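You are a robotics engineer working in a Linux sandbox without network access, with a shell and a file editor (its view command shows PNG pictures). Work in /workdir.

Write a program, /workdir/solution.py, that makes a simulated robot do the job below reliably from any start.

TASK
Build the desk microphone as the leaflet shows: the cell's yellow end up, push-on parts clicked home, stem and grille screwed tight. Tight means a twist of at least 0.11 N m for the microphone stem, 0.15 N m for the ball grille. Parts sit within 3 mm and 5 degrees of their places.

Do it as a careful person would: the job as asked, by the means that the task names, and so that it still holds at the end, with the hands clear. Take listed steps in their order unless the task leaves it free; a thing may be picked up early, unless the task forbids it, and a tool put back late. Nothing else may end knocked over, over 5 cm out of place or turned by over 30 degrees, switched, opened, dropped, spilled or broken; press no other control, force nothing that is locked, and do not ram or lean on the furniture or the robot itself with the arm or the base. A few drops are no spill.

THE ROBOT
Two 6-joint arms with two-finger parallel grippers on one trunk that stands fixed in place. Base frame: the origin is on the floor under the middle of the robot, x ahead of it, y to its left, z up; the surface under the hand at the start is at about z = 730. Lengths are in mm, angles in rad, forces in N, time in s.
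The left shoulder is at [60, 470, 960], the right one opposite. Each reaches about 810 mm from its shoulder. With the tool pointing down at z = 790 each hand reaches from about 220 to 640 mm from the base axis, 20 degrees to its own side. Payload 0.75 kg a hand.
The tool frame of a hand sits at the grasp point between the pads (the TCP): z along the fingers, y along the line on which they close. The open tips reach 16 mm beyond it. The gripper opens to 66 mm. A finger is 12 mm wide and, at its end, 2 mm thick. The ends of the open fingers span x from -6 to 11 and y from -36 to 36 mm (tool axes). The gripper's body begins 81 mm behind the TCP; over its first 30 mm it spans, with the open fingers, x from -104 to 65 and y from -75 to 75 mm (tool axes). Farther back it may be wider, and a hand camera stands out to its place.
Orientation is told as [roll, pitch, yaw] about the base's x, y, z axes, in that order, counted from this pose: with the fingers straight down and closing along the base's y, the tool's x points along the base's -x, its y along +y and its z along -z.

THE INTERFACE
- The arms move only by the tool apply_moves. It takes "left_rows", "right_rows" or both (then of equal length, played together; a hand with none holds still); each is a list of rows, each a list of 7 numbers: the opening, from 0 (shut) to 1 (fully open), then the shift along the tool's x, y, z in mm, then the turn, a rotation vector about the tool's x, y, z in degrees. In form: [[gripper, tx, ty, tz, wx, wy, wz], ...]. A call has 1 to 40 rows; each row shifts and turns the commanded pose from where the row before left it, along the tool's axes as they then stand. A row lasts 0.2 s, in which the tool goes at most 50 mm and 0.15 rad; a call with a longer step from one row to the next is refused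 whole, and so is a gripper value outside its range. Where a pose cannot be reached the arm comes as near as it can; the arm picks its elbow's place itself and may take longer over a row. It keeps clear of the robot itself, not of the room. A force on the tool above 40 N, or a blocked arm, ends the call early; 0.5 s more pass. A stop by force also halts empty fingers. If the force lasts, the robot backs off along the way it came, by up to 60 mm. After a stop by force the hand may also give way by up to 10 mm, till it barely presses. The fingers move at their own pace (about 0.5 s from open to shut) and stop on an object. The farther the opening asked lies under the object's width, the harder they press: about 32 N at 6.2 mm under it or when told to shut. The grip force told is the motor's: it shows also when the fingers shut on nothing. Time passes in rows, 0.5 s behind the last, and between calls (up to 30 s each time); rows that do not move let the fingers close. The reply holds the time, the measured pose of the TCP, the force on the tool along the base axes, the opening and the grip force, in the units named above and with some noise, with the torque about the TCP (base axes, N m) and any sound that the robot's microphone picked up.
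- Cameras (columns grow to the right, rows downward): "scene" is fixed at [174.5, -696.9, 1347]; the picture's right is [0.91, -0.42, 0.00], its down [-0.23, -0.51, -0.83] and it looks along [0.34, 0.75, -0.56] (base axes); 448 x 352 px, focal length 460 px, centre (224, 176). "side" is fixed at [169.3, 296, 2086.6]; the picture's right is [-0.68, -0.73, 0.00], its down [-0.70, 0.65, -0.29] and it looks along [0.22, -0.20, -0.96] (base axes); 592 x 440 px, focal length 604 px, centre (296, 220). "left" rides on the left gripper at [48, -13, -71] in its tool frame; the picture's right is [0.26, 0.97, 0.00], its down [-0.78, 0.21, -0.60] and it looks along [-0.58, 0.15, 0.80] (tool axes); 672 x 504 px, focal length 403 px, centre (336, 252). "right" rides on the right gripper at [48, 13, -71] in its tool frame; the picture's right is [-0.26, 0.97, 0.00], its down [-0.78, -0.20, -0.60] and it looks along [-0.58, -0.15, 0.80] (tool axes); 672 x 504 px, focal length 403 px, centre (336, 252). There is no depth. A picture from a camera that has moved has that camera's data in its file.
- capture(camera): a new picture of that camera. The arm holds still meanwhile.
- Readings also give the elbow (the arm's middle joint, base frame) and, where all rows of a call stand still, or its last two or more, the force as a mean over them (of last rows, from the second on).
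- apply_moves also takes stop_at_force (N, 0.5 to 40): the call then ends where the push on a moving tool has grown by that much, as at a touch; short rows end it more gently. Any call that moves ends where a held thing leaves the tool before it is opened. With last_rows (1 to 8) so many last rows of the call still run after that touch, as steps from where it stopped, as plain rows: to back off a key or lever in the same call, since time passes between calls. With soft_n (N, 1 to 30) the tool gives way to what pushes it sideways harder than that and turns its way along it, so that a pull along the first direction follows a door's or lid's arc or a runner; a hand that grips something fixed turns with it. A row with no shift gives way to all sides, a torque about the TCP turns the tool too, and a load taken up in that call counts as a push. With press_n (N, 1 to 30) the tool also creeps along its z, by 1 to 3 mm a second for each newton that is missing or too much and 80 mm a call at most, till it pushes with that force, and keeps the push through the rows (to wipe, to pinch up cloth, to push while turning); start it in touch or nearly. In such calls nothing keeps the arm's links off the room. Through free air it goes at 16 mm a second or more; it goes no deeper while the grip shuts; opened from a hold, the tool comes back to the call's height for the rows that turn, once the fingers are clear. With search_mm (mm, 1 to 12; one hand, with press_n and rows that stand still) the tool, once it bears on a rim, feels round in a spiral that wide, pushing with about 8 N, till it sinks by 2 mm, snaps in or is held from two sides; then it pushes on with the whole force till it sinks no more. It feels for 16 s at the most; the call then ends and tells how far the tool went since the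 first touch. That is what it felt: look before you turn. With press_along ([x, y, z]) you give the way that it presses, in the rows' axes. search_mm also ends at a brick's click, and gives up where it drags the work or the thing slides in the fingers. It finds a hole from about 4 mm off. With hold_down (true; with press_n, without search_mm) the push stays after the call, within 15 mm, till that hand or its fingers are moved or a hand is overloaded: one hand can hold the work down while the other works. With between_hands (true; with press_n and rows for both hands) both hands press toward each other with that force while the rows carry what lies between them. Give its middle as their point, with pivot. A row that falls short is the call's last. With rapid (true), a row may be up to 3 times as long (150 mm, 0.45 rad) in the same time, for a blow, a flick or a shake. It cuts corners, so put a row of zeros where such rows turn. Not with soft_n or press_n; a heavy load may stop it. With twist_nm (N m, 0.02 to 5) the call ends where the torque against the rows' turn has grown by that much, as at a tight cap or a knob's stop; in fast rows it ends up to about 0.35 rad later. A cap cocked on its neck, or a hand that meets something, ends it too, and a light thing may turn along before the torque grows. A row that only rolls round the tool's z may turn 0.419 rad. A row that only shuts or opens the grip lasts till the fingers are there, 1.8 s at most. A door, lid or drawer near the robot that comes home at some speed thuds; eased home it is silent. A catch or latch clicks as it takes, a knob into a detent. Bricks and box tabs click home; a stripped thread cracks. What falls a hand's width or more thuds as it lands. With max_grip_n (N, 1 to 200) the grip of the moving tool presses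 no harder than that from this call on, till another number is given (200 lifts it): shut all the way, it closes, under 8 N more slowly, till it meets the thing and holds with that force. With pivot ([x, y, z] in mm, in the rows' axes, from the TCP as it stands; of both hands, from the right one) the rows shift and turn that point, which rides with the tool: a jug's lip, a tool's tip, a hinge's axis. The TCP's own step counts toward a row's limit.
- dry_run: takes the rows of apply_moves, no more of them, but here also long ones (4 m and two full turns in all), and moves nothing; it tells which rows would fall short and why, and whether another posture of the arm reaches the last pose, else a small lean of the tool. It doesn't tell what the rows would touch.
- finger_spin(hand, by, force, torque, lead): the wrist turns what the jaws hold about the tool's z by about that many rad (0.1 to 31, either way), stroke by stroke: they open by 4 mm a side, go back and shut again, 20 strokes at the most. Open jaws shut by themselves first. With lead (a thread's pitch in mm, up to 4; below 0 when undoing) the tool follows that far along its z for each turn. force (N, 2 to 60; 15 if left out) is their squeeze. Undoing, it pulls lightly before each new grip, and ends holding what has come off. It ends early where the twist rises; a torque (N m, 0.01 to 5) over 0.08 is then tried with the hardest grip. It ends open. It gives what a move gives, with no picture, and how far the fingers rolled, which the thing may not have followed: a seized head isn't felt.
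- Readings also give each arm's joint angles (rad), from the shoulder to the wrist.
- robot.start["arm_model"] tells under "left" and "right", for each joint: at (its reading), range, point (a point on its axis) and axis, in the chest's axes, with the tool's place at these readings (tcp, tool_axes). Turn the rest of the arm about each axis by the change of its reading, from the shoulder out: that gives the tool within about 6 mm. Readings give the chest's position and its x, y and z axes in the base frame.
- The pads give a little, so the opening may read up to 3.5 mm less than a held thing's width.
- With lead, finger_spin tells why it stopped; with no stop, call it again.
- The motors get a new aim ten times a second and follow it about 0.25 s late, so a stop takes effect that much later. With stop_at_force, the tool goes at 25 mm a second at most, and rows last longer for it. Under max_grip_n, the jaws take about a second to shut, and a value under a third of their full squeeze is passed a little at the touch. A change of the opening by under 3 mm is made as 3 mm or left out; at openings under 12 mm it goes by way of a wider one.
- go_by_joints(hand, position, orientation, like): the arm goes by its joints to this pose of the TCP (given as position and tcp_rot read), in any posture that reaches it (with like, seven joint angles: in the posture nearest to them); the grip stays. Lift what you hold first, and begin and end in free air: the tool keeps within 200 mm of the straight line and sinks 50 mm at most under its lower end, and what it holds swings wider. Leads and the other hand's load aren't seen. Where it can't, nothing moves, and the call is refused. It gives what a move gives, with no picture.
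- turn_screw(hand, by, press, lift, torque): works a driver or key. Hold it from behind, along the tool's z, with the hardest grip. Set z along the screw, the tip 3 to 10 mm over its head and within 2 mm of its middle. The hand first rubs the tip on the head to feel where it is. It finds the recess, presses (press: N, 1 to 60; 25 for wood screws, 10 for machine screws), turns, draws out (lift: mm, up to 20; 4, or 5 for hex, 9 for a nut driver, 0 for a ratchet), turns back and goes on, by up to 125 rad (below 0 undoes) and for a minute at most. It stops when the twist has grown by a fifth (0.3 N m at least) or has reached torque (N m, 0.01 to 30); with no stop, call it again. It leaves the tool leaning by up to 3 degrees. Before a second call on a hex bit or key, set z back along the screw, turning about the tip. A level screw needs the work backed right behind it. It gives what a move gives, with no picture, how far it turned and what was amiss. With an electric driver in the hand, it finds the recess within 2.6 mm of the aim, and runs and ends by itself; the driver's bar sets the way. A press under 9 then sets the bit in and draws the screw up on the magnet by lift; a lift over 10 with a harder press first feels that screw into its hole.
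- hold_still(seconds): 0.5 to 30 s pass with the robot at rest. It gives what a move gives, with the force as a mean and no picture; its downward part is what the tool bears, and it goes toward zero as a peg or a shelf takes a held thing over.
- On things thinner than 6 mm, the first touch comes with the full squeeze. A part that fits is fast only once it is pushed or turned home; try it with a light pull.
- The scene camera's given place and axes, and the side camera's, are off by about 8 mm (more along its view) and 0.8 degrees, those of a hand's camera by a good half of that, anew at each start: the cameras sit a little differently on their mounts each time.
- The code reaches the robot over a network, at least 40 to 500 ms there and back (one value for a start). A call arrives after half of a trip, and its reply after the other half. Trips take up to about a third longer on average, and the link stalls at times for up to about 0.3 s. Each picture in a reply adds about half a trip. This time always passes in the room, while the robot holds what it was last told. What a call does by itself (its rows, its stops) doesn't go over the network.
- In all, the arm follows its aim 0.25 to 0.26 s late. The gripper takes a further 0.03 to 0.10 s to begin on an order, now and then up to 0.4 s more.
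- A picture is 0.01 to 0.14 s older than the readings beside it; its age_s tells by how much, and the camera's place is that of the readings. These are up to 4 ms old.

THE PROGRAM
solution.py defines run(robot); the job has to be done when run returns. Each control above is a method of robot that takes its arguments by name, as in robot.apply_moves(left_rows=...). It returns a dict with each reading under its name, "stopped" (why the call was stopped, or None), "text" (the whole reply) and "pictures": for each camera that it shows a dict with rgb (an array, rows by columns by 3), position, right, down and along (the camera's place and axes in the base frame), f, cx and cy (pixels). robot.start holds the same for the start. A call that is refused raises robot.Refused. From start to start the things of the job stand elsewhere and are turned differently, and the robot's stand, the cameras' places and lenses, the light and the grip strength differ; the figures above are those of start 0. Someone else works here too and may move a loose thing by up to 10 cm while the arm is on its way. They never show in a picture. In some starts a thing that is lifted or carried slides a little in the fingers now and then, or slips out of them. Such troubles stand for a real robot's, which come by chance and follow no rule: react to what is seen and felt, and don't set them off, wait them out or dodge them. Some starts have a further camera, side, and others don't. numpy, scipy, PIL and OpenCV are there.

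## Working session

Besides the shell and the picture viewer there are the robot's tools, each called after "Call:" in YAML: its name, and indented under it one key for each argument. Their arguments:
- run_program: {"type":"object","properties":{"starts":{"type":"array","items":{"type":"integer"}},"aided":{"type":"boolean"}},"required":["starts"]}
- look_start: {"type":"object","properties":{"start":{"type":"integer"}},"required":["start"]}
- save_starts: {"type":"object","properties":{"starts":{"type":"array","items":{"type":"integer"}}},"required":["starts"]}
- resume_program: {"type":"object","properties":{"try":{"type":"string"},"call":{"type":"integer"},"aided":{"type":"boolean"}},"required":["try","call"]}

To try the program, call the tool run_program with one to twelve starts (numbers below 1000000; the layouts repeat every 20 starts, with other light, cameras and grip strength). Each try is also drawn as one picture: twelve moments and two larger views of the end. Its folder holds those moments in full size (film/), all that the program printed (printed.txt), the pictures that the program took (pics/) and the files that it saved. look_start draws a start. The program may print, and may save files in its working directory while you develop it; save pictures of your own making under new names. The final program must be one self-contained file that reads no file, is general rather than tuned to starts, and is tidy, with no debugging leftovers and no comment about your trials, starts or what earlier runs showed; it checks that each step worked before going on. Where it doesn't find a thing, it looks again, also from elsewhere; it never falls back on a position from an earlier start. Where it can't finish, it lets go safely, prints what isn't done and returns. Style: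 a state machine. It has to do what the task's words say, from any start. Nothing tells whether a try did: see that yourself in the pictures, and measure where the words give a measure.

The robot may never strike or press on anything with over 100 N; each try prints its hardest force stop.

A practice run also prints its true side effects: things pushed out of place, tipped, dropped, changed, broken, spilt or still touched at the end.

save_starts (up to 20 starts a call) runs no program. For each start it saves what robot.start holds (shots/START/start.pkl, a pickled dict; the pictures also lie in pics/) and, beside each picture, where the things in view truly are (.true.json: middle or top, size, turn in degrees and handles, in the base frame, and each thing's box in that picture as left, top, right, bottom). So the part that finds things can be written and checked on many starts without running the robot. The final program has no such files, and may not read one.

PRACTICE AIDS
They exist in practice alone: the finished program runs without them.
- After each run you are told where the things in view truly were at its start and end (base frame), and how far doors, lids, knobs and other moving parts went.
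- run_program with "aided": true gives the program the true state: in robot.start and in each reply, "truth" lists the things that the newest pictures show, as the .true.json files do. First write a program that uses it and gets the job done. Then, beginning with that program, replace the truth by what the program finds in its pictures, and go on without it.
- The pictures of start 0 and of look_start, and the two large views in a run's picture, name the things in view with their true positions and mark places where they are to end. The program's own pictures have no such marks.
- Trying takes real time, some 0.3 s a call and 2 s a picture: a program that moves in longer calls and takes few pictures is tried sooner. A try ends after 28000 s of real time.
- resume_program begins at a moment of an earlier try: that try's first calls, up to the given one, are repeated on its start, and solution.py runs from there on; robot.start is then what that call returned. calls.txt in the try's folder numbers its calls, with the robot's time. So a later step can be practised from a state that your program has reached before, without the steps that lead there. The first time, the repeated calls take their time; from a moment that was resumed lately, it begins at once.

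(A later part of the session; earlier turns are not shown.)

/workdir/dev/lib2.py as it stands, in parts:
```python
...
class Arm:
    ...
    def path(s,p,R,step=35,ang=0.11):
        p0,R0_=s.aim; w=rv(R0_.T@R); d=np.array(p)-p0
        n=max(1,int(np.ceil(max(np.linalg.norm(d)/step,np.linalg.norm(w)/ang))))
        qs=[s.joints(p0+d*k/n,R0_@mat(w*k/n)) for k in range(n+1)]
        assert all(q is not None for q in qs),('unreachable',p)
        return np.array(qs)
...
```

```bash
cd /workdir && ls src dev && grep -n "^class \|^def \|    def " solution.py | head -200
```

```text
dev:
cal.pkl
cal24.pkl
cellpic.py
clean_060.py
close_barrel.pkl
close_cap.pkl
close_capsule.pkl
close_cell.pkl
close_grille.pkl
close_knob.pkl
close_ring.pkl
close_stem.pkl
col.pkl
col.py
design.py
design2.py
drift.py
ed.py
fing.py
fit24.pkl
fits.pkl
fuzz.py
geo.py
gfit.py
gfit2.py
kin.py
l2.py
lay.py
ld.py
leaf.py
leaf1.py
leaf2.py
leaf3.py
leaf4.py
leaf5.py
leaf6.py
leaf7.py
leafpose.pkl
lean.pkl
lib0.py
lib1.py
lib2.py
lib3.py
mk.sh
mont.py
old.py
ov.py
path.py
plansim.py
plot.py
probe.py
prof.py
prof2.py
rolled.txt
seq.py
src_ctx1
src_ctx2
src_ctx3
src_ctx4
src_ctx5
src_ctx6
stest.py
sum.sh
surveys.py
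t.py
tex.pkl
trace.py
tune.py
wrap.py
x_1.py
x_10.py
x_11.py
x_12.py
x_13.py
x_14.py
x_15.py
x_16.py
x_17.py
x_2.py
x_20.py
x_21.py
x_22.py
x_23.py
x_3.py
x_30.py
x_31.py
x_32.py
x_33.py
x_34.py
x_4.py
x_40.py
x_5.py
x_6.py
x_7.py
x_8.py
x_9.py
x_cal.py
x_geo.py

src:
a_base.py
b_arm.py
c_view.py
d_calib.py
e_shapes.py
f_things.py
g_search.py
h_space.py
i_plan.py
j_hands.py
k_job.py
33:class Trouble(Exception):
37:class Stopped(Trouble):
41:def vec(*values):
45:def norm(v):
49:def unit(v):
53:def turn(rotvec):
57:def rotvec(R):
61:def rot_y(a):
66:def rot_z(a):
71:def tool_axes(roll=0.0, pitch=0.0, yaw=0.0):
77:def bearing(v):
81:def at_height(p, z):
85:def swing(a, b):
91:def placed(frame, pose):
96:def relative(frame, pose):
110:def within_limits(q, margin):
114:class Chain:
121:    def __init__(self, side, errors=np.zeros(17)):
129:    def links(self, q):
142:    def tool(self, q):
145:    def eye(self, q):
148:    def jacobian(self, q, tip):
153:    def joints(self, p, R):
173:def camera_pose(picture):
177:class Link:
180:    def __init__(self, robot):
183:    def call(self, control, **arguments):
195:class Arm:
203:    def __init__(self, link, side):
211:    def reading(self, name):
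215:    def width(self):
219:    def q(self):
230:    def pose(self):
234:    def holds(self):
237:    def tip_pose(self, q):
241:    def use_tip(self, tip):
244:    def joints(self, p, R):
250:    def compensate(self, q, motion):
261:    def play(self, steps, **options):
270:    def send(self, stops, pace=35.0, rest=0):
283:    def synchronise(self):
295:    def sweep(self, stops):
307:    def glide(self, p, pace=15.0):
314:    def steer(self, p, gain):
320:    def advance(self, p):
325:    def lower(self, p, tolerance=0.7):
343:    def bear(self, p, force):
350:    def wiggle(self):
356:    def push(self, p, most, axis=UP, wiggles=0):
377:    def relax(self):
382:    def roll(self, angle, pace=0.2):
389:    def set_opening(self, opening, squeeze=200):
393:    def look(self):
428:def finger_corners(width, depth):
435:def sample(image, uv, border=cv2.BORDER_REPLICATE):
443:class View:
446:    def __init__(self, picture, chain, q, width, gain):
452:    def place(self, chain):
461:    def cover(self, points):
466:    def from_tool(self):
472:    def project(self, points):
476:    def shows(self, uv):
479:    def edge_field(self, blur, tint):
495:    def tones(self):
500:    def likeness(self, uv, materials):
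507:def white_balance(views):
526:def sheet_points(foot_x, coordinates):
530:def flatten(view, foot_x):
540:def match_marks(views, foot_x, tolerance):
563:def calibrate(views):
565:    def chains(x):
568:    def trace(x):
578:    def misfit(x):
602:class Shape:
610:    def __init__(self, *outline):
619:    def cell(self, rz):
622:    def width(self, height):
625:    def hides(self, points, eye):
641:    def skin(self, count):
651:    def edges(self, eye, spacing):
653:        def facing(strip, rz, angle):
676:def revolve(rz, angle):
681:def ball(radius, middle, degrees, material):
716:class Thing:
719:    def __init__(self, name, pose):
722:    def point(self, height):
726:    def middle(self):
730:    def lying(self):
734:    def pieces(self):
739:    def move(self, pivot, motion):
745:def pieces_of(things):
749:def in_sight(points, view, things):
758:def edges_in_sight(things, view, others):
773:def skin_of(things, count):
783:def skin_in_sight(things, view, others):
794:def align(things, views, freedom, others=(), blurs=(4, 2, 1)):
799:    def local(points):
842:def grid_cell(points):
847:def lifted(places, z):
851:def seen_as(materials, views, points):
858:class Board:
861:    def __init__(self, views, leaflet):
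883:    def behind_leaflet(self, points, margin):
887:    def level(self, points):
891:def attitudes(name):
900:def resting_freedom(thing, shift, rise):
911:def leaning_freedom(thing, shift, play):
917:def merit(match):
921:def prominence(shape, R, middles, views):
939:def candidates(name, views, grounds, most):
956:def turn_to_match(things, views, pivot):
958:    def place(yaw):
963:    def colour(yaw):
969:    def fit(yaw):
979:def likely_grounds(name, views, board, others):
993:def without(solids, views):
1003:def search(name, views, board, others, guess=None, reach=np.inf, rigour=1.0):
1005:    def rate(thing, shift, blurs):
1035:def left_or_mirrored(arm, x, y, z, roll, pitch, yaw):
1041:def segment_distance(points, a, b):
1046:def hand_corners(opening):
1054:def prism_corners(thing):
1059:def arm_points(arm, rolls=(0,)):
1068:def descent(point, R, height=40):
1073:def strain(q):
1080:class Space:
1083:    def __init__(self, chain, points, opening, held=None):
1088:    def clearance(self, q, skim=0.0):
1098:    def posture(self, poses, tip, yaws=range(0, 360, 15)):
1113:    def raised(self, q, height):
1122:    def route(self, start, end, park):
1124:        def shortfall(stops):
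1175:def cheapest(options, default=None):
1179:def slant(held):
1184:def righting(held, direction=UP):
1189:class World:
1192:    def __init__(self, arms, board):
1199:    def assembly(self):
1203:    def stud(self):
1207:    def lean(self):
1211:    def besides(self, *names):
1214:    def partner(self, arm):
1217:    def seat(self, name, level):
1222:    def lies_apart(self, name):
1226:    def mount(self, name):
1230:    def unmount(self, name):
1234:    def restack(self):
1239:    def shift_assembly(self, shift):
1243:    def foreseen(self, name):
1253:    def points(self, *without, axis=None):
1259:    def space(self, arm, **leaving_out):
1263:    def reach(self, points, tip, opening, arms, leans=(*LEANS, -45), without=()):
1275:    def grasps(self, thing):
1300:    def plan(self, thing, kinds=("seat", "stand", "lay")):
1312:    def destination(self, arm, held, tip, kinds, limit=np.inf, sequels=None):
1346:    def spots(self, arm, thing):
1363:    def in_lane(self, points, shifts):
1369:    def choose_berth(self):
1387:    def blocker(self):
1403:class Hands:
1406:    def __init__(self, world):
1409:    def travel(self, arm, q):
1413:    def park(self, arm):
1417:    def inspect(self, arm, target, R, sight=EMPTY_SIGHT):
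1432:    def find_base(self, views, rigour):
1434:        def rate(base):
1449:    def find_assembly(self, views, carrier):
1465:    def find_lean(self):
1484:    def watch_held(self, arm, views, play):
1486:        def fit(freedom, blurs):
1502:    def hover(self, arm, point, R):
1506:    def come_down(self, arm, point, R, height, tolerance=0.7):
1512:    def shut_on(self, arm, name, least, most, squeeze=200):
1517:    def take(self, arm, thing, grasp):
1525:    def let_go(self, arm, top):
1533:    def hold_barrel(self, arm):
1551:    def leave_barrel(self, arm):
1556:    def turn_tight(self, arm, thing, turned, twist):
1576:    def take_anew(self, arm, thing, point):
1601:class Job:
1604:    def __init__(self, robot):
1612:    def run(self, state):
1625:    def use(self, arm):
1631:    def calibrate(self):
1655:    def survey(self):
1668:    def identify(self):
1688:    def choose(self):
1709:    def drag(self):
1737:    def fetch(self):
1767:    def carry(self):
1779:    def set_down(self):
1800:    def offer(self):
1831:    def press(self):
1848:    def screw(self):
1872:    def straighten(self):
1888:    def check(self):
1919:    def recover(self):
1934:    def finish(self):
1939:    def give_up(self, reason):
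1961:def run(robot):
```

```bash
cd /workdir && sed -n 1400,1963p solution.py
```

```text
EMPTY_SIGHT = vec(-18, 38, 100)          # where an empty hand has a thing to look at it (tool axes)


class Hands:
    """What the states are made of: going, looking, taking hold and letting go."""

    def __init__(self, world):
        self.world = world

    def travel(self, arm, q):
        if np.abs(q - arm.q).max() > 0.02:
            arm.sweep(self.world.space(arm).route(arm.q, q, left_or_mirrored(arm, *PARK)))

    def park(self, arm):
        if np.abs(left_or_mirrored(arm, *PARK) - arm.q).max() > 0.1:
            self.travel(arm, left_or_mirrored(arm, *PARK))

    def inspect(self, arm, target, R, sight=EMPTY_SIGHT):
        """Views of a point from two sides: with the point at `sight` in the tool, and at its mirror image."""
        space, views = self.world.space(arm), []
        inward = unit(at_height(arm.chain.shoulder - target, 0))
        for side in (1, -1):
            for share, lift, pull in itertools.product((1, 0.5, 0), (0, 25, 60), (0, 30, 60)):
                q = arm.chain.joints(target + lift * UP + pull * inward - R @ (sight * (1, side * share, 1)), R)
                if within_limits(q, 0.05) and q[2] > 0.45 and q[4] > 0.12 and space.clearance(q) > 14:
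                    self.travel(arm, q)
                    views.append(arm.look())
                    break
        if not views:
            raise Trouble(f"the {arm.side} hand cannot get to where it should look")
        return views

    def find_base(self, views, rigour):
        """Looks for the base, with what is fitted on it, all over the mat."""
        def rate(base):
            world.things["base"] = base
            world.restack()
            turn_to_match(world.assembly, views, base.middle)
            return merit(align(world.assembly, views, resting_freedom(base, 1.5, 2), (), (2, 1))), base

        world = self.world
        bases = candidates("base", views, likely_grounds("base", views, world.board, []), 2)
        bases += [Thing("base", world.things["base"].pose)] if "base" in world.things else []
        rating, base = max(map(rate, bases), key=lambda entry: entry[0], default=(0, None))
        if rating < rigour * LEAST_MERIT["base"]:
            raise Trouble("the base was not found")
        world.things = {"base": base}
        world.restack()

    def find_assembly(self, views, carrier):
        """Corrects the pose of the base, and then that of the stem or the barrel, which may lean on it."""
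        world, names = self.world, self.world.fitted
        world.restack()
        firm = [name for name in names if name in ("base", "cap", "knob", "stem")]
        match = align(world.assembly[:len(firm)], views, resting_freedom(world.things["base"], 3, 2),
                      world.besides(*firm))
        world.restack()
        if carrier != "base":
            upper = world.assembly[names.index(carrier):]
            shift, play = 0.6 if merit(match) > 0.2 else 2.5, 0.05 if carrier == "barrel" else 0.01
            others = world.besides(*(thing.name for thing in upper))
            match = align(upper, views, leaning_freedom(upper[0], shift, play), others, (6, 3, 1.5, 1))
        if merit(match) < 0.8 * LEAST_MERIT[carrier]:
            raise Trouble(f"the {carrier} is not where it was")

    def find_lean(self):
        """Looks at the microphone from both sides, and measures how the barrel leans on the stem."""
        world, views = self.world, []
        world.restack()
        firm, upper = world.assembly[:4], world.assembly[4:]
        for arm in world.arms:
            self.park(world.partner(arm))
            arm.set_opening(FULL_OPENING)
            target = upper[0].point(20)
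            R = tool_axes(pitch=-20, yaw=np.degrees(bearing(target - arm.chain.shoulder)))
            views += self.inspect(arm, target, R, vec(-85, 30, 125))
        for view in views:
            seen = [Thing(thing.name, thing.pose) for thing in firm]
            align(seen, [view], np.diag([2, 2, 2, 0.01, 0.01, 0.01]), upper, (4, 2, 1, 1))
            view.eye = placed(firm[0].pose, relative(seen[0].pose, view.eye))
        match = align(upper, views, leaning_freedom(upper[0], 0.2, 0.05), firm, (6, 3, 1.5, 1))
        if merit(match) < LEAST_MERIT["barrel"]:
            raise Trouble("the barrel is not where it was")

    def watch_held(self, arm, views, play):
        """Corrects the pose of the held thing in the hand, which may be off by `play` or have slid."""
        def fit(freedom, blurs):
            thing = Thing(arm.held.name, arm.held.pose)
            match = align([thing], [view.from_tool() for view in views], freedom, (), blurs)
            return match.edges + 0.7 * match.colour, match, thing

        lever = arm.held.middle - arm.tip
        firm = fit(np.diag([play, play, 0.4, 0.01, 0.012, 0.01]), (3, 2, 1))
        slid = fit(np.array([[*(views[0].tool.R[2] * 5), 0, 0, 0], [1.5, 0, 0, 0, 0, 0], [0, play, 0, 0, 0, 0],
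                             [0, 0, 0, 0.01, 0, 0], 0.1 * np.r_[np.cross(EY, lever), EY]]), (6, 3, 1.5, 1))
        _, match, thing = slid if slid[0] > firm[0] + 0.08 else firm
        if match.edges < 0.22:
            raise Trouble(f"the {thing.name} does not sit in the hand as it should")
        arm.held = thing
        for view in views:
            view.cover(view.tool.p + skin_of([arm.held], 200)[0] @ view.tool.R.T)

    def hover(self, arm, point, R):
        self.travel(arm, arm.joints(point, R))
        arm.goal = Pose(point, R)

    def come_down(self, arm, point, R, height, tolerance=0.7):
        """Goes to this height over a point, and from there down onto it."""
        self.hover(arm, point + UP * height, R)
        if arm.lower(point, tolerance) > 2.5:
            raise Trouble(f"the {arm.side} hand met something on its way down")

    def shut_on(self, arm, name, least, most, squeeze=200):
        arm.set_opening(0, squeeze)
        if not least - 7 < arm.width < most + 2:
            raise Trouble(f"the {arm.side} hand has not got hold of the {name}")

    def take(self, arm, thing, grasp):
        """Shuts the fingers on a thing as the grasp says."""
        arm.use_tip(grasp.tip)
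        arm.set_opening(grasp.opening)
        self.come_down(arm, grasp.point, grasp.R, prism_corners(thing)[:, 2].max() - grasp.point[2] + 28, 1.0)
        width = thing.shape.width((grasp.point - thing.pose.p) @ thing.pose.R[:, 2])
        self.shut_on(arm, thing.name, width, 2 * thing.shape.radius)

    def let_go(self, arm, top):
        """Opens the fingers and lifts them over this level."""
        arm.relax()
        arm.held = None
        arm.set_opening(arm.width + FINGER_ROOM + 2)
        ends = arm.chain.tool(arm.q)
        arm.glide(arm.goal.p + UP * max(top + 25 - (ends.p + ends.R[:, 2] * FINGER_END)[2], 25), pace=12)

    def hold_barrel(self, arm):
        """Takes the barrel from the side, low enough for the other hand to turn over it."""
        world, tip = self.world, vec(2, 0, 2)
        point = world.things["barrel"].point(32)
        space = Space(arm.chain, world.points(axis=point), FULL_OPENING)
        cost, R = space.posture([Pose(point, tool_axes(pitch=-82))], tip, range(0, 360, 10))
        if cost == np.inf:
            raise Trouble(f"the {arm.side} hand cannot get at the barrel")
        arm.set_opening(FULL_OPENING)
        self.find_assembly(self.inspect(arm, point, R, vec(-5, 25, 85)), "barrel")
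        point = world.things["barrel"].point(32)
        arm.use_tip(tip)
        self.travel(arm, arm.joints(point - 55 * R[:, 2], R))
        for distance in (40, 28, 18, 10, 5, 2, 0):
            arm.advance(point - distance * R[:, 2])
        self.shut_on(arm, "barrel", 31, 32, squeeze=22)
        arm.relax()

    def leave_barrel(self, arm):
        arm.set_opening(FULL_OPENING)
        arm.relax()
        arm.glide(arm.goal.p - 65 * arm.goal.R[:, 2], pace=12)

    def turn_tight(self, arm, thing, turned, twist):
        """Turns a part down its thread, stroke by stroke, till the wrist reads this twist; yields each step."""
        arm.use_tip(vec(0.5, 0, arm.tip[2]))
        point, tight = at_height(thing.pose.p, arm.pose.p[2]), 0
        arm.bear(at_height(point, arm.goal.p[2]), 3)
        while tight < 3:
            ahead = THREAD_TURN - 0.5 - turned
            if ahead < -3 * np.pi:
                raise Trouble(f"the {thing.name} does not come tight")
            room = STROKE - arm.chain.sign * arm.aim[5]
            if room < 0.05 or ahead < 0.1 and room < 0.4 and not tight:
                self.take_anew(arm, thing, point)
                continue
            angle = 0.015 if tight else min(room, max(min(ahead, 1.5), 0.04 if ahead > -1.2 else 0.2))
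            arm.roll(angle)
            point[2] -= angle * THREAD_PITCH / (2 * np.pi)
            turned += angle
            tight = tight + 1 if arm.reading("wrist_torque")[2] > twist else 0
            yield angle

    def take_anew(self, arm, thing, point):
        """Lets a screwed part go, turns the wrist back, and takes the part again at this point."""
        width = arm.width
        arm.set_opening(width + FINGER_ROOM)
        arm.glide(at_height(point, arm.goal.p[2] + 7))
        arm.roll(-STROKE - arm.chain.sign * arm.aim[5], pace=0.4)
        arm.lower(point, 1.0)
        self.shut_on(arm, thing.name, width, width + 2)


# ----------------------------------------------------------- state machine

# Poses of the left TCP (x, y, z, and roll, pitch, yaw in degrees); the right hand mirrors them.
CALIBRATION_POSES = ((380, 320, 1060, -25, -50, -15), (280, 270, 880, -25, -30, -20), (400, 80, 880, -5, -35, -55),
                     (400, 60, 1040, -35, 5, -25), (360, 220, 960, 40, 0, -75), (270, 220, 870, 20, -30, -45),
                     (270, 180, 980, 15, -50, -55), (400, 50, 1040, -10, -50, 20))
SURVEY_POSES = ((310, 60, 1030, 0, 20, 0), (350, 230, 1060, 0, 20, -80), (320, 180, 1050, 0, 20, -20),
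                (320, 390, 1040, 0, 20, -10), (300, 500, 1030, 0, 20, -20))
POSE_CHANGES = ((0, 0, 0, 0, 0, 0), (10, 35, 15, -5, 0, -5), (-35, 0, 5, 0, 0, 20), (-30, 30, -10, 5, -5, -15))
SEARCH_ORDER = ("barrel", "grille", "stem", "ring", "cap", "cell", "capsule", "knob")
TWIST_READING = {"stem": 0.24, "grille": 0.29}          # N m: the twist asked for, the wrist's friction and a margin
FIRM_PUSH, GRIPPED_PUSH, LEADING_PUSH = 30, 14, 4
MOST_TROUBLES = 9


class Job:
    """Each state is a method that returns the next state, or None when there is no more to do."""

    def __init__(self, robot):
        self.link = Link(robot)
        self.arms = [Arm(self.link, side) for side in ("left", "right")]
        self.world = self.hands = self.arm = self.name = self.place = None
        self.views, self.done, self.kinds = [], [], ()
        self.troubles, self.visits = Counter(), Counter()
        self.turned, self.tight, self.clicks_due = 0.0, False, 0

    def run(self, state):
        while state:
            try:
                self.visits[state.__name__, self.name] += 1
                if self.visits[state.__name__, self.name] > 2 * MOST_TROUBLES:
                    return self.give_up(f"the {self.name} takes too many tries")
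                state = state()
            except Exception as trouble:        # also a computation that fails on a poor picture
                self.troubles[len(self.done)] += 1
                if self.troubles[len(self.done)] > MOST_TROUBLES:
                    return self.give_up(trouble)
                state = self.recover if self.world else self.calibrate

    def use(self, arm):
        """Gives the work to one arm, and takes the other out of its way."""
        self.hands.park(self.world.partner(arm))
        self.arm = arm
        return arm

    def calibrate(self):
        """Looks at the leaflet and the mat from set postures, high over everything."""
        for arm in self.arms:
            arm.set_opening(FULL_OPENING)
            arm.sweep([left_or_mirrored(arm, *PARK)])
        views = {"leaflet": [], "mat": []}
        for arm in self.arms:
            for subject, poses in (("leaflet", CALIBRATION_POSES), ("mat", SURVEY_POSES)):
                for pose in poses:
                    arm.sweep([left_or_mirrored(arm, *pose)])
                    views[subject].append(arm.look())
            arm.sweep([left_or_mirrored(arm, *PARK)])
        chains, leaflet = calibrate(views["leaflet"])
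        self.views, everything = views["mat"], views["mat"] + views["leaflet"]
        for arm in self.arms:
            own = [view for view in everything if view.side == arm.side]
            arm.chain, arm.gain = chains[arm.side], white_balance(own)
            for view in own:
                view.gain = arm.gain
                view.place(arm.chain)
        self.world = World(self.arms, Board(everything, leaflet))
        self.hands = Hands(self.world)
        return self.identify

    def survey(self):
        """Looks over the whole mat again, each time from other places."""
        change = POSE_CHANGES[sum(self.troubles.values()) % len(POSE_CHANGES)]
        self.views = []
        for arm in self.arms:
            self.use(arm).set_opening(FULL_OPENING)
            for pose in SURVEY_POSES:
                q = left_or_mirrored(arm, *np.add(pose, change))
                if within_limits(q, 0.05) and self.world.space(arm).clearance(q) > 25:
                    self.hands.travel(arm, q)
                    self.views.append(arm.look())
        return self.identify

    def identify(self):
        """Finds the base and all loose parts in the newest views of the mat."""
        world, views, before = self.world, self.views, dict(self.world.things)
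        self.views, rigour = [], 1 if self.troubles[len(self.done)] < 3 else 0.7
        self.hands.find_base(views, rigour)
        if before and norm(world.things["base"].middle - before["base"].middle) > 20:
            world.berth = None
        for name in SEARCH_ORDER:
            if name not in world.fitted:
                known = guess = before.get(name)
                if self.visits["offer", name] and not known:
                    guess = Thing(name, world.seat(name, PARTS[name].rests))
                thing = search(name, views, world.board, world.besides(), guess, rigour=1.5 if known else rigour)
                if thing or known:
                    world.things[name] = thing or known
        missing = [name for name in PARTS if name not in world.things]
        if missing and sum(self.troubles.values()) < 2:
            raise Trouble(f"the {missing[0]} was not found")
        return self.choose

    def choose(self):
        """Decides what comes next: clearing the base's way, drawing it up, or the next part."""
        world = self.world
        if "stem" in world.fitted:
            world.berth = world.stud
        elif world.berth is None:
            world.choose_berth()
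        if norm((world.berth - world.stud)[:2]) > 22:
            self.name, self.kinds = world.blocker(), ("stand", "lay")
            return self.fetch if self.name else self.drag
        if len(self.done) == len(PARTS):
            return self.finish
        name = self.name = list(PARTS)[len(self.done)]
        self.kinds = ("seat", "stand", "lay")
        if self.visits["offer", name] and name not in world.fitted and not world.lies_apart(name):      # it may be in
            world.mount(name)
            self.clicks_due += PARTS[name].fixing == "click"
        if name not in world.things:
            raise Trouble(f"the {name} was not found")
        return self.check if name in world.fitted else self.fetch

    def drag(self):
        """Draws the base to its berth by the stud."""
        world, hands, base = self.world, self.hands, self.world.things["base"]
        lane = np.linspace(world.stud, at_height(world.berth, world.stud[2]), 3) + 4 * UP
        grasp = world.reach(lane, vec(3, 0, FINGER_END), 30, self.arms, without=world.fitted)
        arm = self.use(grasp.arm)
        arm.set_opening(FULL_OPENING)
        hands.find_assembly(hands.inspect(arm, world.stud, grasp.R), "base")
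        start, goal = world.stud + 4 * UP, at_height(world.berth, world.stud[2] + 4)
        arm.use_tip(grasp.tip)
        arm.set_opening(grasp.opening)
        hands.come_down(arm, start, grasp.R, 35, 1.5)
        hands.shut_on(arm, "stud", 9, 10)
        way = unit(goal - start)
        for _ in range(25):
            here = arm.pose.p
            if (goal - here) @ way < 4:
                break
            error = start + way * min((here - start) @ way + 30, norm(goal - start)) - here
            arm.glide(arm.goal.p + error * (1, 1, 0.5) * min(1, 30 / norm(error)), pace=6)
        world.shift_assembly(arm.pose.p - start)
        hands.let_go(arm, world.stud[2] + 20)
        arm.set_opening(FULL_OPENING)
        views = hands.inspect(arm, base.middle, grasp.R, EMPTY_SIGHT + vec(-15, 0, 50))
        turn_to_match(world.assembly, views, world.stud)
        hands.find_assembly(views, "base")
        return self.choose

    def fetch(self):
        """Looks at the part from close by and picks it up."""
        world, hands, name = self.world, self.hands, self.name
        guess = world.things[name]
        grasp = world.plan(guess, self.kinds)
        if grasp is None:
            del world.things[name]
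            raise Trouble(f"there is no way to take the {name}")
        world.tried.append(grasp)
        arm = self.use(grasp.arm)
        arm.set_opening(FULL_OPENING)
        views, rigour = hands.inspect(arm, guess.middle, grasp.R), 0.55 if self.troubles[len(self.done)] else 1
        thing = search(name, views, world.board, world.besides(name), guess, 70, rigour)
        if thing is None:
            del world.things[name]
            raise Trouble(f"the {name} is not where it was seen")
        world.things[name], axis = thing, thing.pose.R[:, 2]
        if norm(thing.middle - guess.middle) > 10 or axis @ guess.pose.R[:, 2] < 0.97:
            return self.choose
        grip = (grasp.point - guess.pose.p) @ guess.pose.R[:, 2]
        yaw = bearing(axis) - bearing(guess.pose.R[:, 2]) if thing.lying else 0
        hands.take(arm, thing, grasp._replace(point=thing.point(grip), R=rot_z(yaw) @ grasp.R))
        held = Thing(name, relative(arm.chain.tool(arm.q), world.things.pop(name).pose))
        point, axis = held.point(grip), held.pose.R[:, 2]
        held.move(point, np.r_[-point[1] * EY, rotvec(swing(axis, unit(axis * (1, 0, 1))))])
        arm.held, world.tried, self.turned, self.tight = held, [], 0.0, False
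        hands.watch_held(arm, [arm.look()], 1.2)
        arm.glide(arm.goal.p + 40 * UP)
        return self.carry

    def carry(self):
        """Decides where the held part goes."""
        arm = self.arm
        if not arm.holds():
            raise Trouble(f"the {self.name} has left the hand")
        pads = vec(3, 0, FINGER_END - PARTS[self.name].bite)
        arm.use_tip(arm.held.point((pads - arm.held.pose.p) @ arm.held.pose.R[:, 2]))
        self.place = self.world.destination(arm, arm.held, arm.tip, self.kinds)
        if self.place.kind is None:
            raise Trouble(f"there is no place for the {self.name}")
        return self.offer if self.place.kind == "seat" else self.set_down

    def set_down(self):
        """Stands or lays the held part on a free spot, to be taken from there in a better way."""
        world, hands, arm, (_, kind, point, R) = self.world, self.hands, self.arm, self.place
        wanted = R @ arm.held.pose.R[:, 2]
        world.used.append((self.name, point))
        hands.travel(arm, arm.joints(point + 40 * UP, R))
        with contextlib.suppress(Trouble):
            hands.watch_held(arm, [arm.look()], 0.4)
        R = swing(R @ arm.held.pose.R[:, 2], wanted) @ R
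        depth = -np.min((skin_of([arm.held], 400)[0] - arm.tip) @ R[2])
        point = at_height(point, BOARD_Z + depth)
        hands.hover(arm, point + 37 * UP, R)
        arm.lower(point + 7 * UP, 4.0)
        arm.push(point - 8 * UP, 4)
        thing = Thing(self.name, placed(arm.chain.tool(arm.q), arm.held.pose))
        resting = UP if kind == "stand" else unit(at_height(wanted, 0))
        thing.move(thing.middle, np.r_[0, 0, 0, rotvec(swing(thing.pose.R[:, 2], resting))])
        world.things[self.name] = thing
        hands.let_go(arm, prism_corners(thing)[:, 2].max())
        return self.choose

    def offer(self):
        """Leads the held part onto its place, and pushes it as far home as the grip allows."""
        world, hands, arm, name, part = self.world, self.hands, self.arm, self.name, PARTS[self.name]
        sight = vec(8, 32, max(arm.held.pose.p[2], FINGER_END) + 45)
        views = hands.inspect(arm, world.seat(name, part.meets).p, self.place.R, sight)
        hands.watch_held(arm, views, 0.4)
        hands.find_assembly(views, part.carrier)
        mouth, axis = world.seat(name, part.meets).p, world.things[part.carrier].pose.R[:, 2]
        R, grip, clicks = swing(self.place.R @ arm.held.pose.R[:, 2], axis) @ self.place.R, arm.tip, self.link.clicks
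        arm.use_tip(arm.held.pose.p)
        hands.hover(arm, mouth + 26 * UP, R)
        arm.lower(mouth + 2 * axis)
        height = arm.push(world.seat(name, part.rests).p, LEADING_PUSH, axis, wiggles=4)
        if height > 0.4 * (part.meets - part.rests) and self.link.clicks == clicks:
            arm.relax()
            arm.glide(at_height(arm.goal.p, mouth[2] + 25))
            if self.visits["offer", name] % 3 == 0:
                raise Trouble(f"the {name} does not go onto its place")
            return self.carry
        if part.fixing == "click" and self.link.clicks == clicks or name == "ring":
            most = FIRM_PUSH if name == "barrel" else LEADING_PUSH if name == "ring" else GRIPPED_PUSH
            arm.push(world.seat(name, part.home - 4).p, most, axis)
        self.clicks_due = max(self.clicks_due, clicks) + (part.fixing == "click")
        arm.use_tip(grip)
        arm.held = None
        world.mount(name)
        if name == "stem":
            return self.screw
        hands.let_go(arm, world.things[name].point(SHAPES[name].height)[2] + part.rests - part.home)
        return self.screw if part.fixing == "screw" else self.check

    def press(self):
        """Clicks the part, and what is under it, home with the finger ends: on its top, or on its shoulder."""
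        world, hands, arm, name = self.world, self.hands, self.arm, self.name
        shoulder = {"barrel": 61, "ring": 11}.get(name)
        point = world.things[name].point(shoulder or SHAPES[name].height)
        grasp = world.reach([point], vec(3, 0, FINGER_END), 40 if shoulder else 0, [arm])
        arm.use_tip(grasp.tip)
        arm.set_opening(grasp.opening)
        hands.come_down(arm, point + 4 * UP, grasp.R, 55 if shoulder else 24)
        arm.set_opening(0)
        clicks = self.link.clicks
        arm.push(point - 7 * UP, FIRM_PUSH)
        if self.link.clicks == clicks and self.visits["press", name] > 1:
            self.clicks_due = clicks
        hands.let_go(arm, world.things[name].point(SHAPES[name].height)[2])
        return self.check

    def screw(self):
        """Screws the part tight.  The other hand keeps the barrel from turning with the grille."""
        world, hands, name, part = self.world, self.hands, self.name, PARTS[self.name]
        thing, arm = world.things[name], self.arm
        holder = world.partner(world.builder) if part.carrier == "barrel" else None
        if holder:
            hands.hold_barrel(self.use(holder))
        if holder or arm.opening > 0:
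            arm = self.arm = world.builder if holder else self.use(world.builder)
            grasp = world.reach([thing.point(part.grips[0])], vec(0.5, 0, FINGER_END - part.bite),
                                2 * thing.shape.radius + FINGER_ROOM, [arm], [0])
            arm.set_opening(FULL_OPENING)
            views = hands.inspect(arm, thing.point(part.grips[0]), grasp.R)
            align([thing], views, np.eye(3, 6) * 4, world.besides(name))
            hands.take(arm, thing, grasp._replace(point=thing.point(part.grips[0])))
        for angle in hands.turn_tight(arm, thing, self.turned, TWIST_READING[name]):
            self.turned += angle
        self.tight = True
        arm.set_opening(arm.width + FINGER_ROOM)
        hands.let_go(arm, thing.point(thing.shape.height)[2])
        if holder:
            hands.leave_barrel(holder)
        return self.check

    def straighten(self):
        """Takes the leaning barrel by its top, its ring or its grille, and swings it upright about its foot."""
        world, hands, arm = self.world, self.hands, self.use(self.arm)
        thing = world.things[{"cell": "barrel", "capsule": "ring"}.get(self.name, self.name)]
        part, foot = PARTS[thing.name], world.things["barrel"].point(2)
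        grasp = world.reach([thing.point(part.grips[0])], vec(3, 0, FINGER_END - part.bite),
                            2 * thing.shape.radius + FINGER_ROOM, [arm])
        hands.take(arm, thing, grasp)
        (p, R), closing = arm.pose, grasp.R[:, 1]
        upright = swing(unit(grasp.point + closing * ((p - grasp.point) @ closing) - foot), UP)
        arm.goal = Pose(arm.goal.p, upright @ R)
        for _ in range(4):
            arm.advance(foot + upright @ (p - foot) - UP)
        hands.let_go(arm, world.things[self.name].point(SHAPES[self.name].height)[2])
        return self.check

    def check(self):
        """Looks whether the part is at its place, and sends it back to be pressed or screwed if need be."""
        world, hands, name, part = self.world, self.hands, self.name, PARTS[self.name]
        top = world.things[name].point(SHAPES[name].height)
        arm = self.use(self.arm)
        grasp = world.reach([top + 40 * UP], vec(3, 0, FINGER_END), FULL_OPENING, [arm])
        arm.set_opening(FULL_OPENING)
        views = hands.inspect(arm, top - 12 * UP, grasp.R)
        if name in ("stem", "barrel"):
            with contextlib.suppress(Trouble):      # if it is gone, the match below shows that too
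                hands.find_assembly(views, name)
        else:
            hands.find_assembly(views, part.carrier)
        thing = Thing(name, world.things[name].pose)
        match = align([thing], views, np.diag([1.0, 1.0, 4.0, 0, 0, 0])[:3], world.besides(name))
        offset = thing.pose.p - world.things[name].pose.p
        if merit(match) < 0.85 * LEAST_MERIT[name] or norm(offset[:2]) > 3:
            world.unmount(name)
            self.clicks_due -= part.fixing == "click"
            raise Trouble(f"the {name} is not at its place")
        if part.fixing == "screw" and not self.tight:
            return self.screw
        if name == "grille":
            hands.find_lean()
        if world.lean > (0.9 if name == "grille" else 3) and self.visits["straighten", name] < 6:
            return self.straighten
        if part.fixing != "screw" and offset[2] > 2.5 or self.link.clicks < self.clicks_due and name != "stem":
            return self.press
        self.done.append(name)
        return self.choose

    def recover(self):
        """Frees both hands; a part that is still held is put down, and then all is looked at anew."""
        for arm in self.arms:
            if not arm.holds():
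                arm.held = None
                arm.set_opening(arm.width + FINGER_ROOM)
            arm.relax()
            if self.world.space(arm).clearance(arm.q) < 20:
                level = arm.pose.R[2, 2] > -0.25 and not arm.held
                arm.glide(arm.goal.p + (-65 * arm.goal.R[:, 2] if level else 60 * UP))
        if self.arm and self.arm.held:
            self.kinds = ("stand", "lay")
            return self.carry
        return self.survey

    def finish(self):
        for arm in self.arms:
            self.hands.park(arm)
        print("The microphone is built.")

    def give_up(self, reason):
        """Puts down what is held, takes the hands away and tells what is left to do."""
            if self.arm and self.arm.holds():
                self.kinds = ("stand", "lay")
                self.carry()
                self.set_down()
        for arm in self.arms:
                if arm.holds():
                    arm.lower(at_height(arm.pose.p, TABLE_Z))
                arm.relax()
                arm.held = None
                arm.set_opening(FULL_OPENING)
                arm.glide(arm.goal.p + 60 * UP)
                if self.hands:
                    self.hands.park(arm)
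        print(f"Stopped because {reason}. Not done: {', '.join(name for name in PARTS if name not in self.done)}.")


def run(robot):
    job = Job(robot)
    job.run(job.calibrate)
```

```bash
cd /workdir && head -30 runs/063_start1002/calls.txt; wc -l runs/063_start1002/calls.txt; cat dev/mont.py; ls runs/063_start1002/film; ls runs/063_start1002/pics | sed 's/\..*//' | sort -n | uniq | tr '\n' ' '
```

```text
1 0.8 s apply_moves
2 1.5 s go_by_joints
3 4.7 s apply_moves
4 5.5 s apply_moves
5 6.2 s go_by_joints
6 9.2 s apply_moves
7 12.3 s apply_moves
8 12.4 s capture
9 14.8 s apply_moves
10 14.8 s capture
11 17.2 s apply_moves
12 17.3 s capture
13 20.3 s apply_moves
14 20.3 s capture
15 24.5 s apply_moves
16 24.6 s capture
17 27.0 s apply_moves
18 27.0 s capture
19 28.8 s apply_moves
20 28.9 s capture
21 31.6 s apply_moves
22 31.7 s capture
23 35.3 s apply_moves
24 35.3 s capture
25 38.9 s apply_moves
26 39.0 s capture
27 41.8 s apply_moves
28 41.9 s capture
29 44.2 s apply_moves
30 44.3 s capture
941 runs/063_start1002/calls.txt
import sys,cv2,numpy as np,os
# usage: mont.py out cols scale rot files...
out,cols,sc,rot=sys.argv[1],int(sys.argv[2]),float(sys.argv[3]),int(sys.argv[4])
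ims=[]
for f in sys.argv[5:]:
    crop=None
    if ':' in f: f,c=f.split(':'); crop=list(map(int,c.split(',')))
    i=cv2.imread(f)
    if crop: i=i[crop[1]:crop[3],crop[0]:crop[2]]
    if rot: i=i[::-1,::-1].copy()
    i=cv2.resize(i,None,fx=sc,fy=sc,interpolation=cv2.INTER_CUBIC if sc>1 else cv2.INTER_AREA)
    cv2.putText(i,os.path.basename(f)[:-4],(3,14),0,0.5,(0,255,255),1)
    ims.append(i)
h=max(i.shape[0] for i in ims); w=max(i.shape[1] for i in ims)
ims=[cv2.copyMakeBorder(i,0,h-i.shape[0],0,w-i.shape[1],0) for i in ims]
while len(ims)%cols: ims.append(ims[0]*0)
cv2.imwrite(out,np.vstack([np.hstack(ims[r:r+cols]) for r in range(0,len(ims),cols)]))
00_0s.png
01_42s.png
02_81s.png
03_149s.png
04_207s.png
05_285s.png
06_354s.png
07_507s.png
08_703s.png
09_866s.png
10_1014s.png
11_1184s.png
000_left 000_right 000_scene 000_side 010_left 012_left 014_left 017_left 019_left 022_left 024_left 026_left 029_left 031_left 034_left 036_left 038_left 042_right 045_right 047_right 050_right 052_right 055_right 057_right 059_right 062_right 064_right 067_right 069_right 071_right 077_right 079_right 093_right 096_right 115_right 117_right 143_right 146_right 151_left 153_left 168_left 172_left 174_left 197_left 199_left 203_left 205_left 216_left 219_left 221_left 248_left 250_left 254_left 256_left 277_left 279_left 281_left 284_left 286_left 290_right 292_right 294_right 296_right 299_right 304_left 306_left 316_left 320_left 338_left 340_left 354_left 357_left 359_left 449_left 451_left 454_left 456_left 467_left 471_left 489_left 491_left 502_left 505_left 507_left 542_left 544_left 548_right 550_right 562_right 565_right 567_right 599_right 601_right 604_right 607_right 617_right 620_right 622_right 657_right 659_right 662_right 664_right 679_right 682_right 685_right 726_right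 728_right 754_right 756_right 759_right 761_right 776_right 780_right 782_right 817_right 819_right 833_left 835_left 908_left 910_left 913_left 915_left 919_right 921_right 944_left 946_left 949_left 951_left 956_right 958_right 982_left 984_left 987_left 989_left 993_right 995_right 
```

```bash
cd /workdir && P=runs/063_start1002/pics && python dev/mont.py /tmp/c1002.png 4 0.62 1 $P/{754,756,759,761,776,780,782,817,819}_right.png $P/{833,835,908}_left.png
```

```text
(no output)
```

View /tmp/c1002.png

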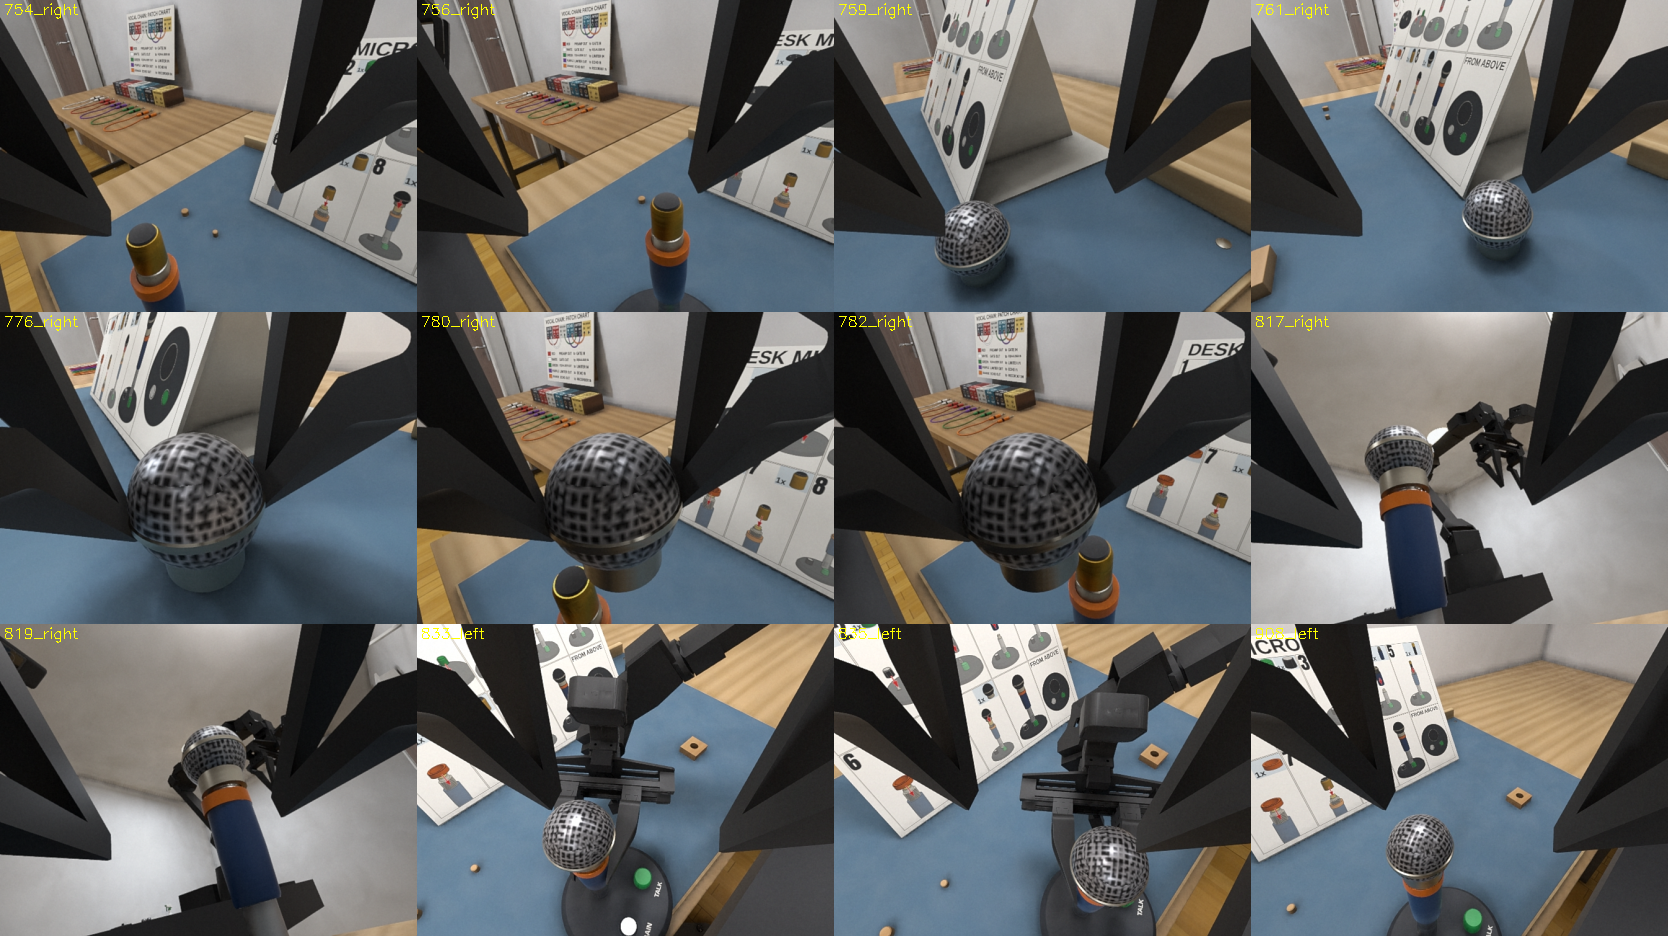

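```bash
cd /workdir && cat > dev/before.py <<'EOF'
import sys,glob,os,cv2,numpy as np
ev={123:[100],127:[135],130:[224],131:[171],136:[275,327],137:[237],139:[640,824],140:[107],157:[187],1002:[277],1003:[814],1004:[122,171],1006:[185,708],2009:[182],2010:[283,335],2012:[157],2014:[139],2016:[612],2017:[368],2018:[298]}
rows=[]
for s,ns in ev.items():
    run=[r for a in ('060','061','062','063','066','067') for r in glob.glob(f'/workdir/runs/{a}_start{s}')][0]
    fs=sorted(glob.glob(run+'/pics/*.png'),key=lambda f:int(os.path.basename(f).split('_')[0]))
    for n in ns:
        prev=[f for f in fs if int(os.path.basename(f).split('_')[0])<n][-5:]
        ims=[]
        for f in prev:
            i=cv2.imread(f)[::-1,::-1].copy()
            i=cv2.resize(i,(376,282),interpolation=cv2.INTER_AREA)
            cv2.putText(i,f'{s} {os.path.basename(f)[:-4]} (survey {n})',(3,14),0,0.5,(0,255,255),1)
            ims.append(i)
        rows.append(np.hstack(ims))
        print(s,n,[os.path.basename(f)[:-4] for f in prev])
for k in range(0,len(rows),5):
    cv2.imwrite(f'/tmp/before{k//5}.png',np.vstack(rows[k:k+5]))
EOF
python dev/before.py
```

```text
123 100 ['067_right', '070_right', '072_right', '077_right', '079_right']
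127 135 ['082_left', '107_left', '109_left', '112_left', '115_left']
130 224 ['185_left', '189_left', '191_left', '214_left', '216_left']
131 171 ['119_left', '143_left', '146_left', '149_left', '151_left']
136 275 ['230_left', '234_left', '252_left', '254_left', '265_left']
136 327 ['294_right', '297_right', '302_left', '304_left', '316_left']
137 237 ['166_right', '178_right', '181_right', '203_right', '205_right']
139 640 ['586_left', '611_left', '613_left', '617_right', '619_right']
139 824 ['794_right', '796_right', '799_right', '801_right', '813_right']
140 107 ['070_right', '072_right', '075_right', '081_left', '084_left']
157 187 ['123_left', '136_left', '140_left', '164_right', '166_right']
1002 277 ['221_left', '248_left', '250_left', '254_left', '256_left']
1003 814 ['785_right', '787_right', '790_right', '792_right', '803_right']
1004 122 ['071_right', '073_right', '076_right', '081_right', '083_right']
1004 171 ['140_right', '142_right', '145_right', '150_left', '152_left']
1006 185 ['132_left', '156_left', '158_left', '162_left', '164_left']
1006 708 ['679_right', '682_right', '685_right', '687_right', '698_right']
2009 182 ['124_right', '152_right', '154_right', '159_left', '161_left']
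2010 283 ['235_left', '240_left', '259_left', '262_left', '273_left']
2010 335 ['302_right', '304_right', '309_left', '311_left', '324_left']
2012 157 ['082_left', '095_left', '099_left', '123_left', '125_left']
2014 139 ['081_right', '110_right', '112_right', '117_left', '119_left']
2016 612 ['583_right', '585_right', '589_right', '591_right', '601_right']
2017 368 ['337_left', '339_left', '343_left', '345_left', '357_left']
2018 298 ['252_left', '257_left', '277_left', '279_left', '288_left']
```

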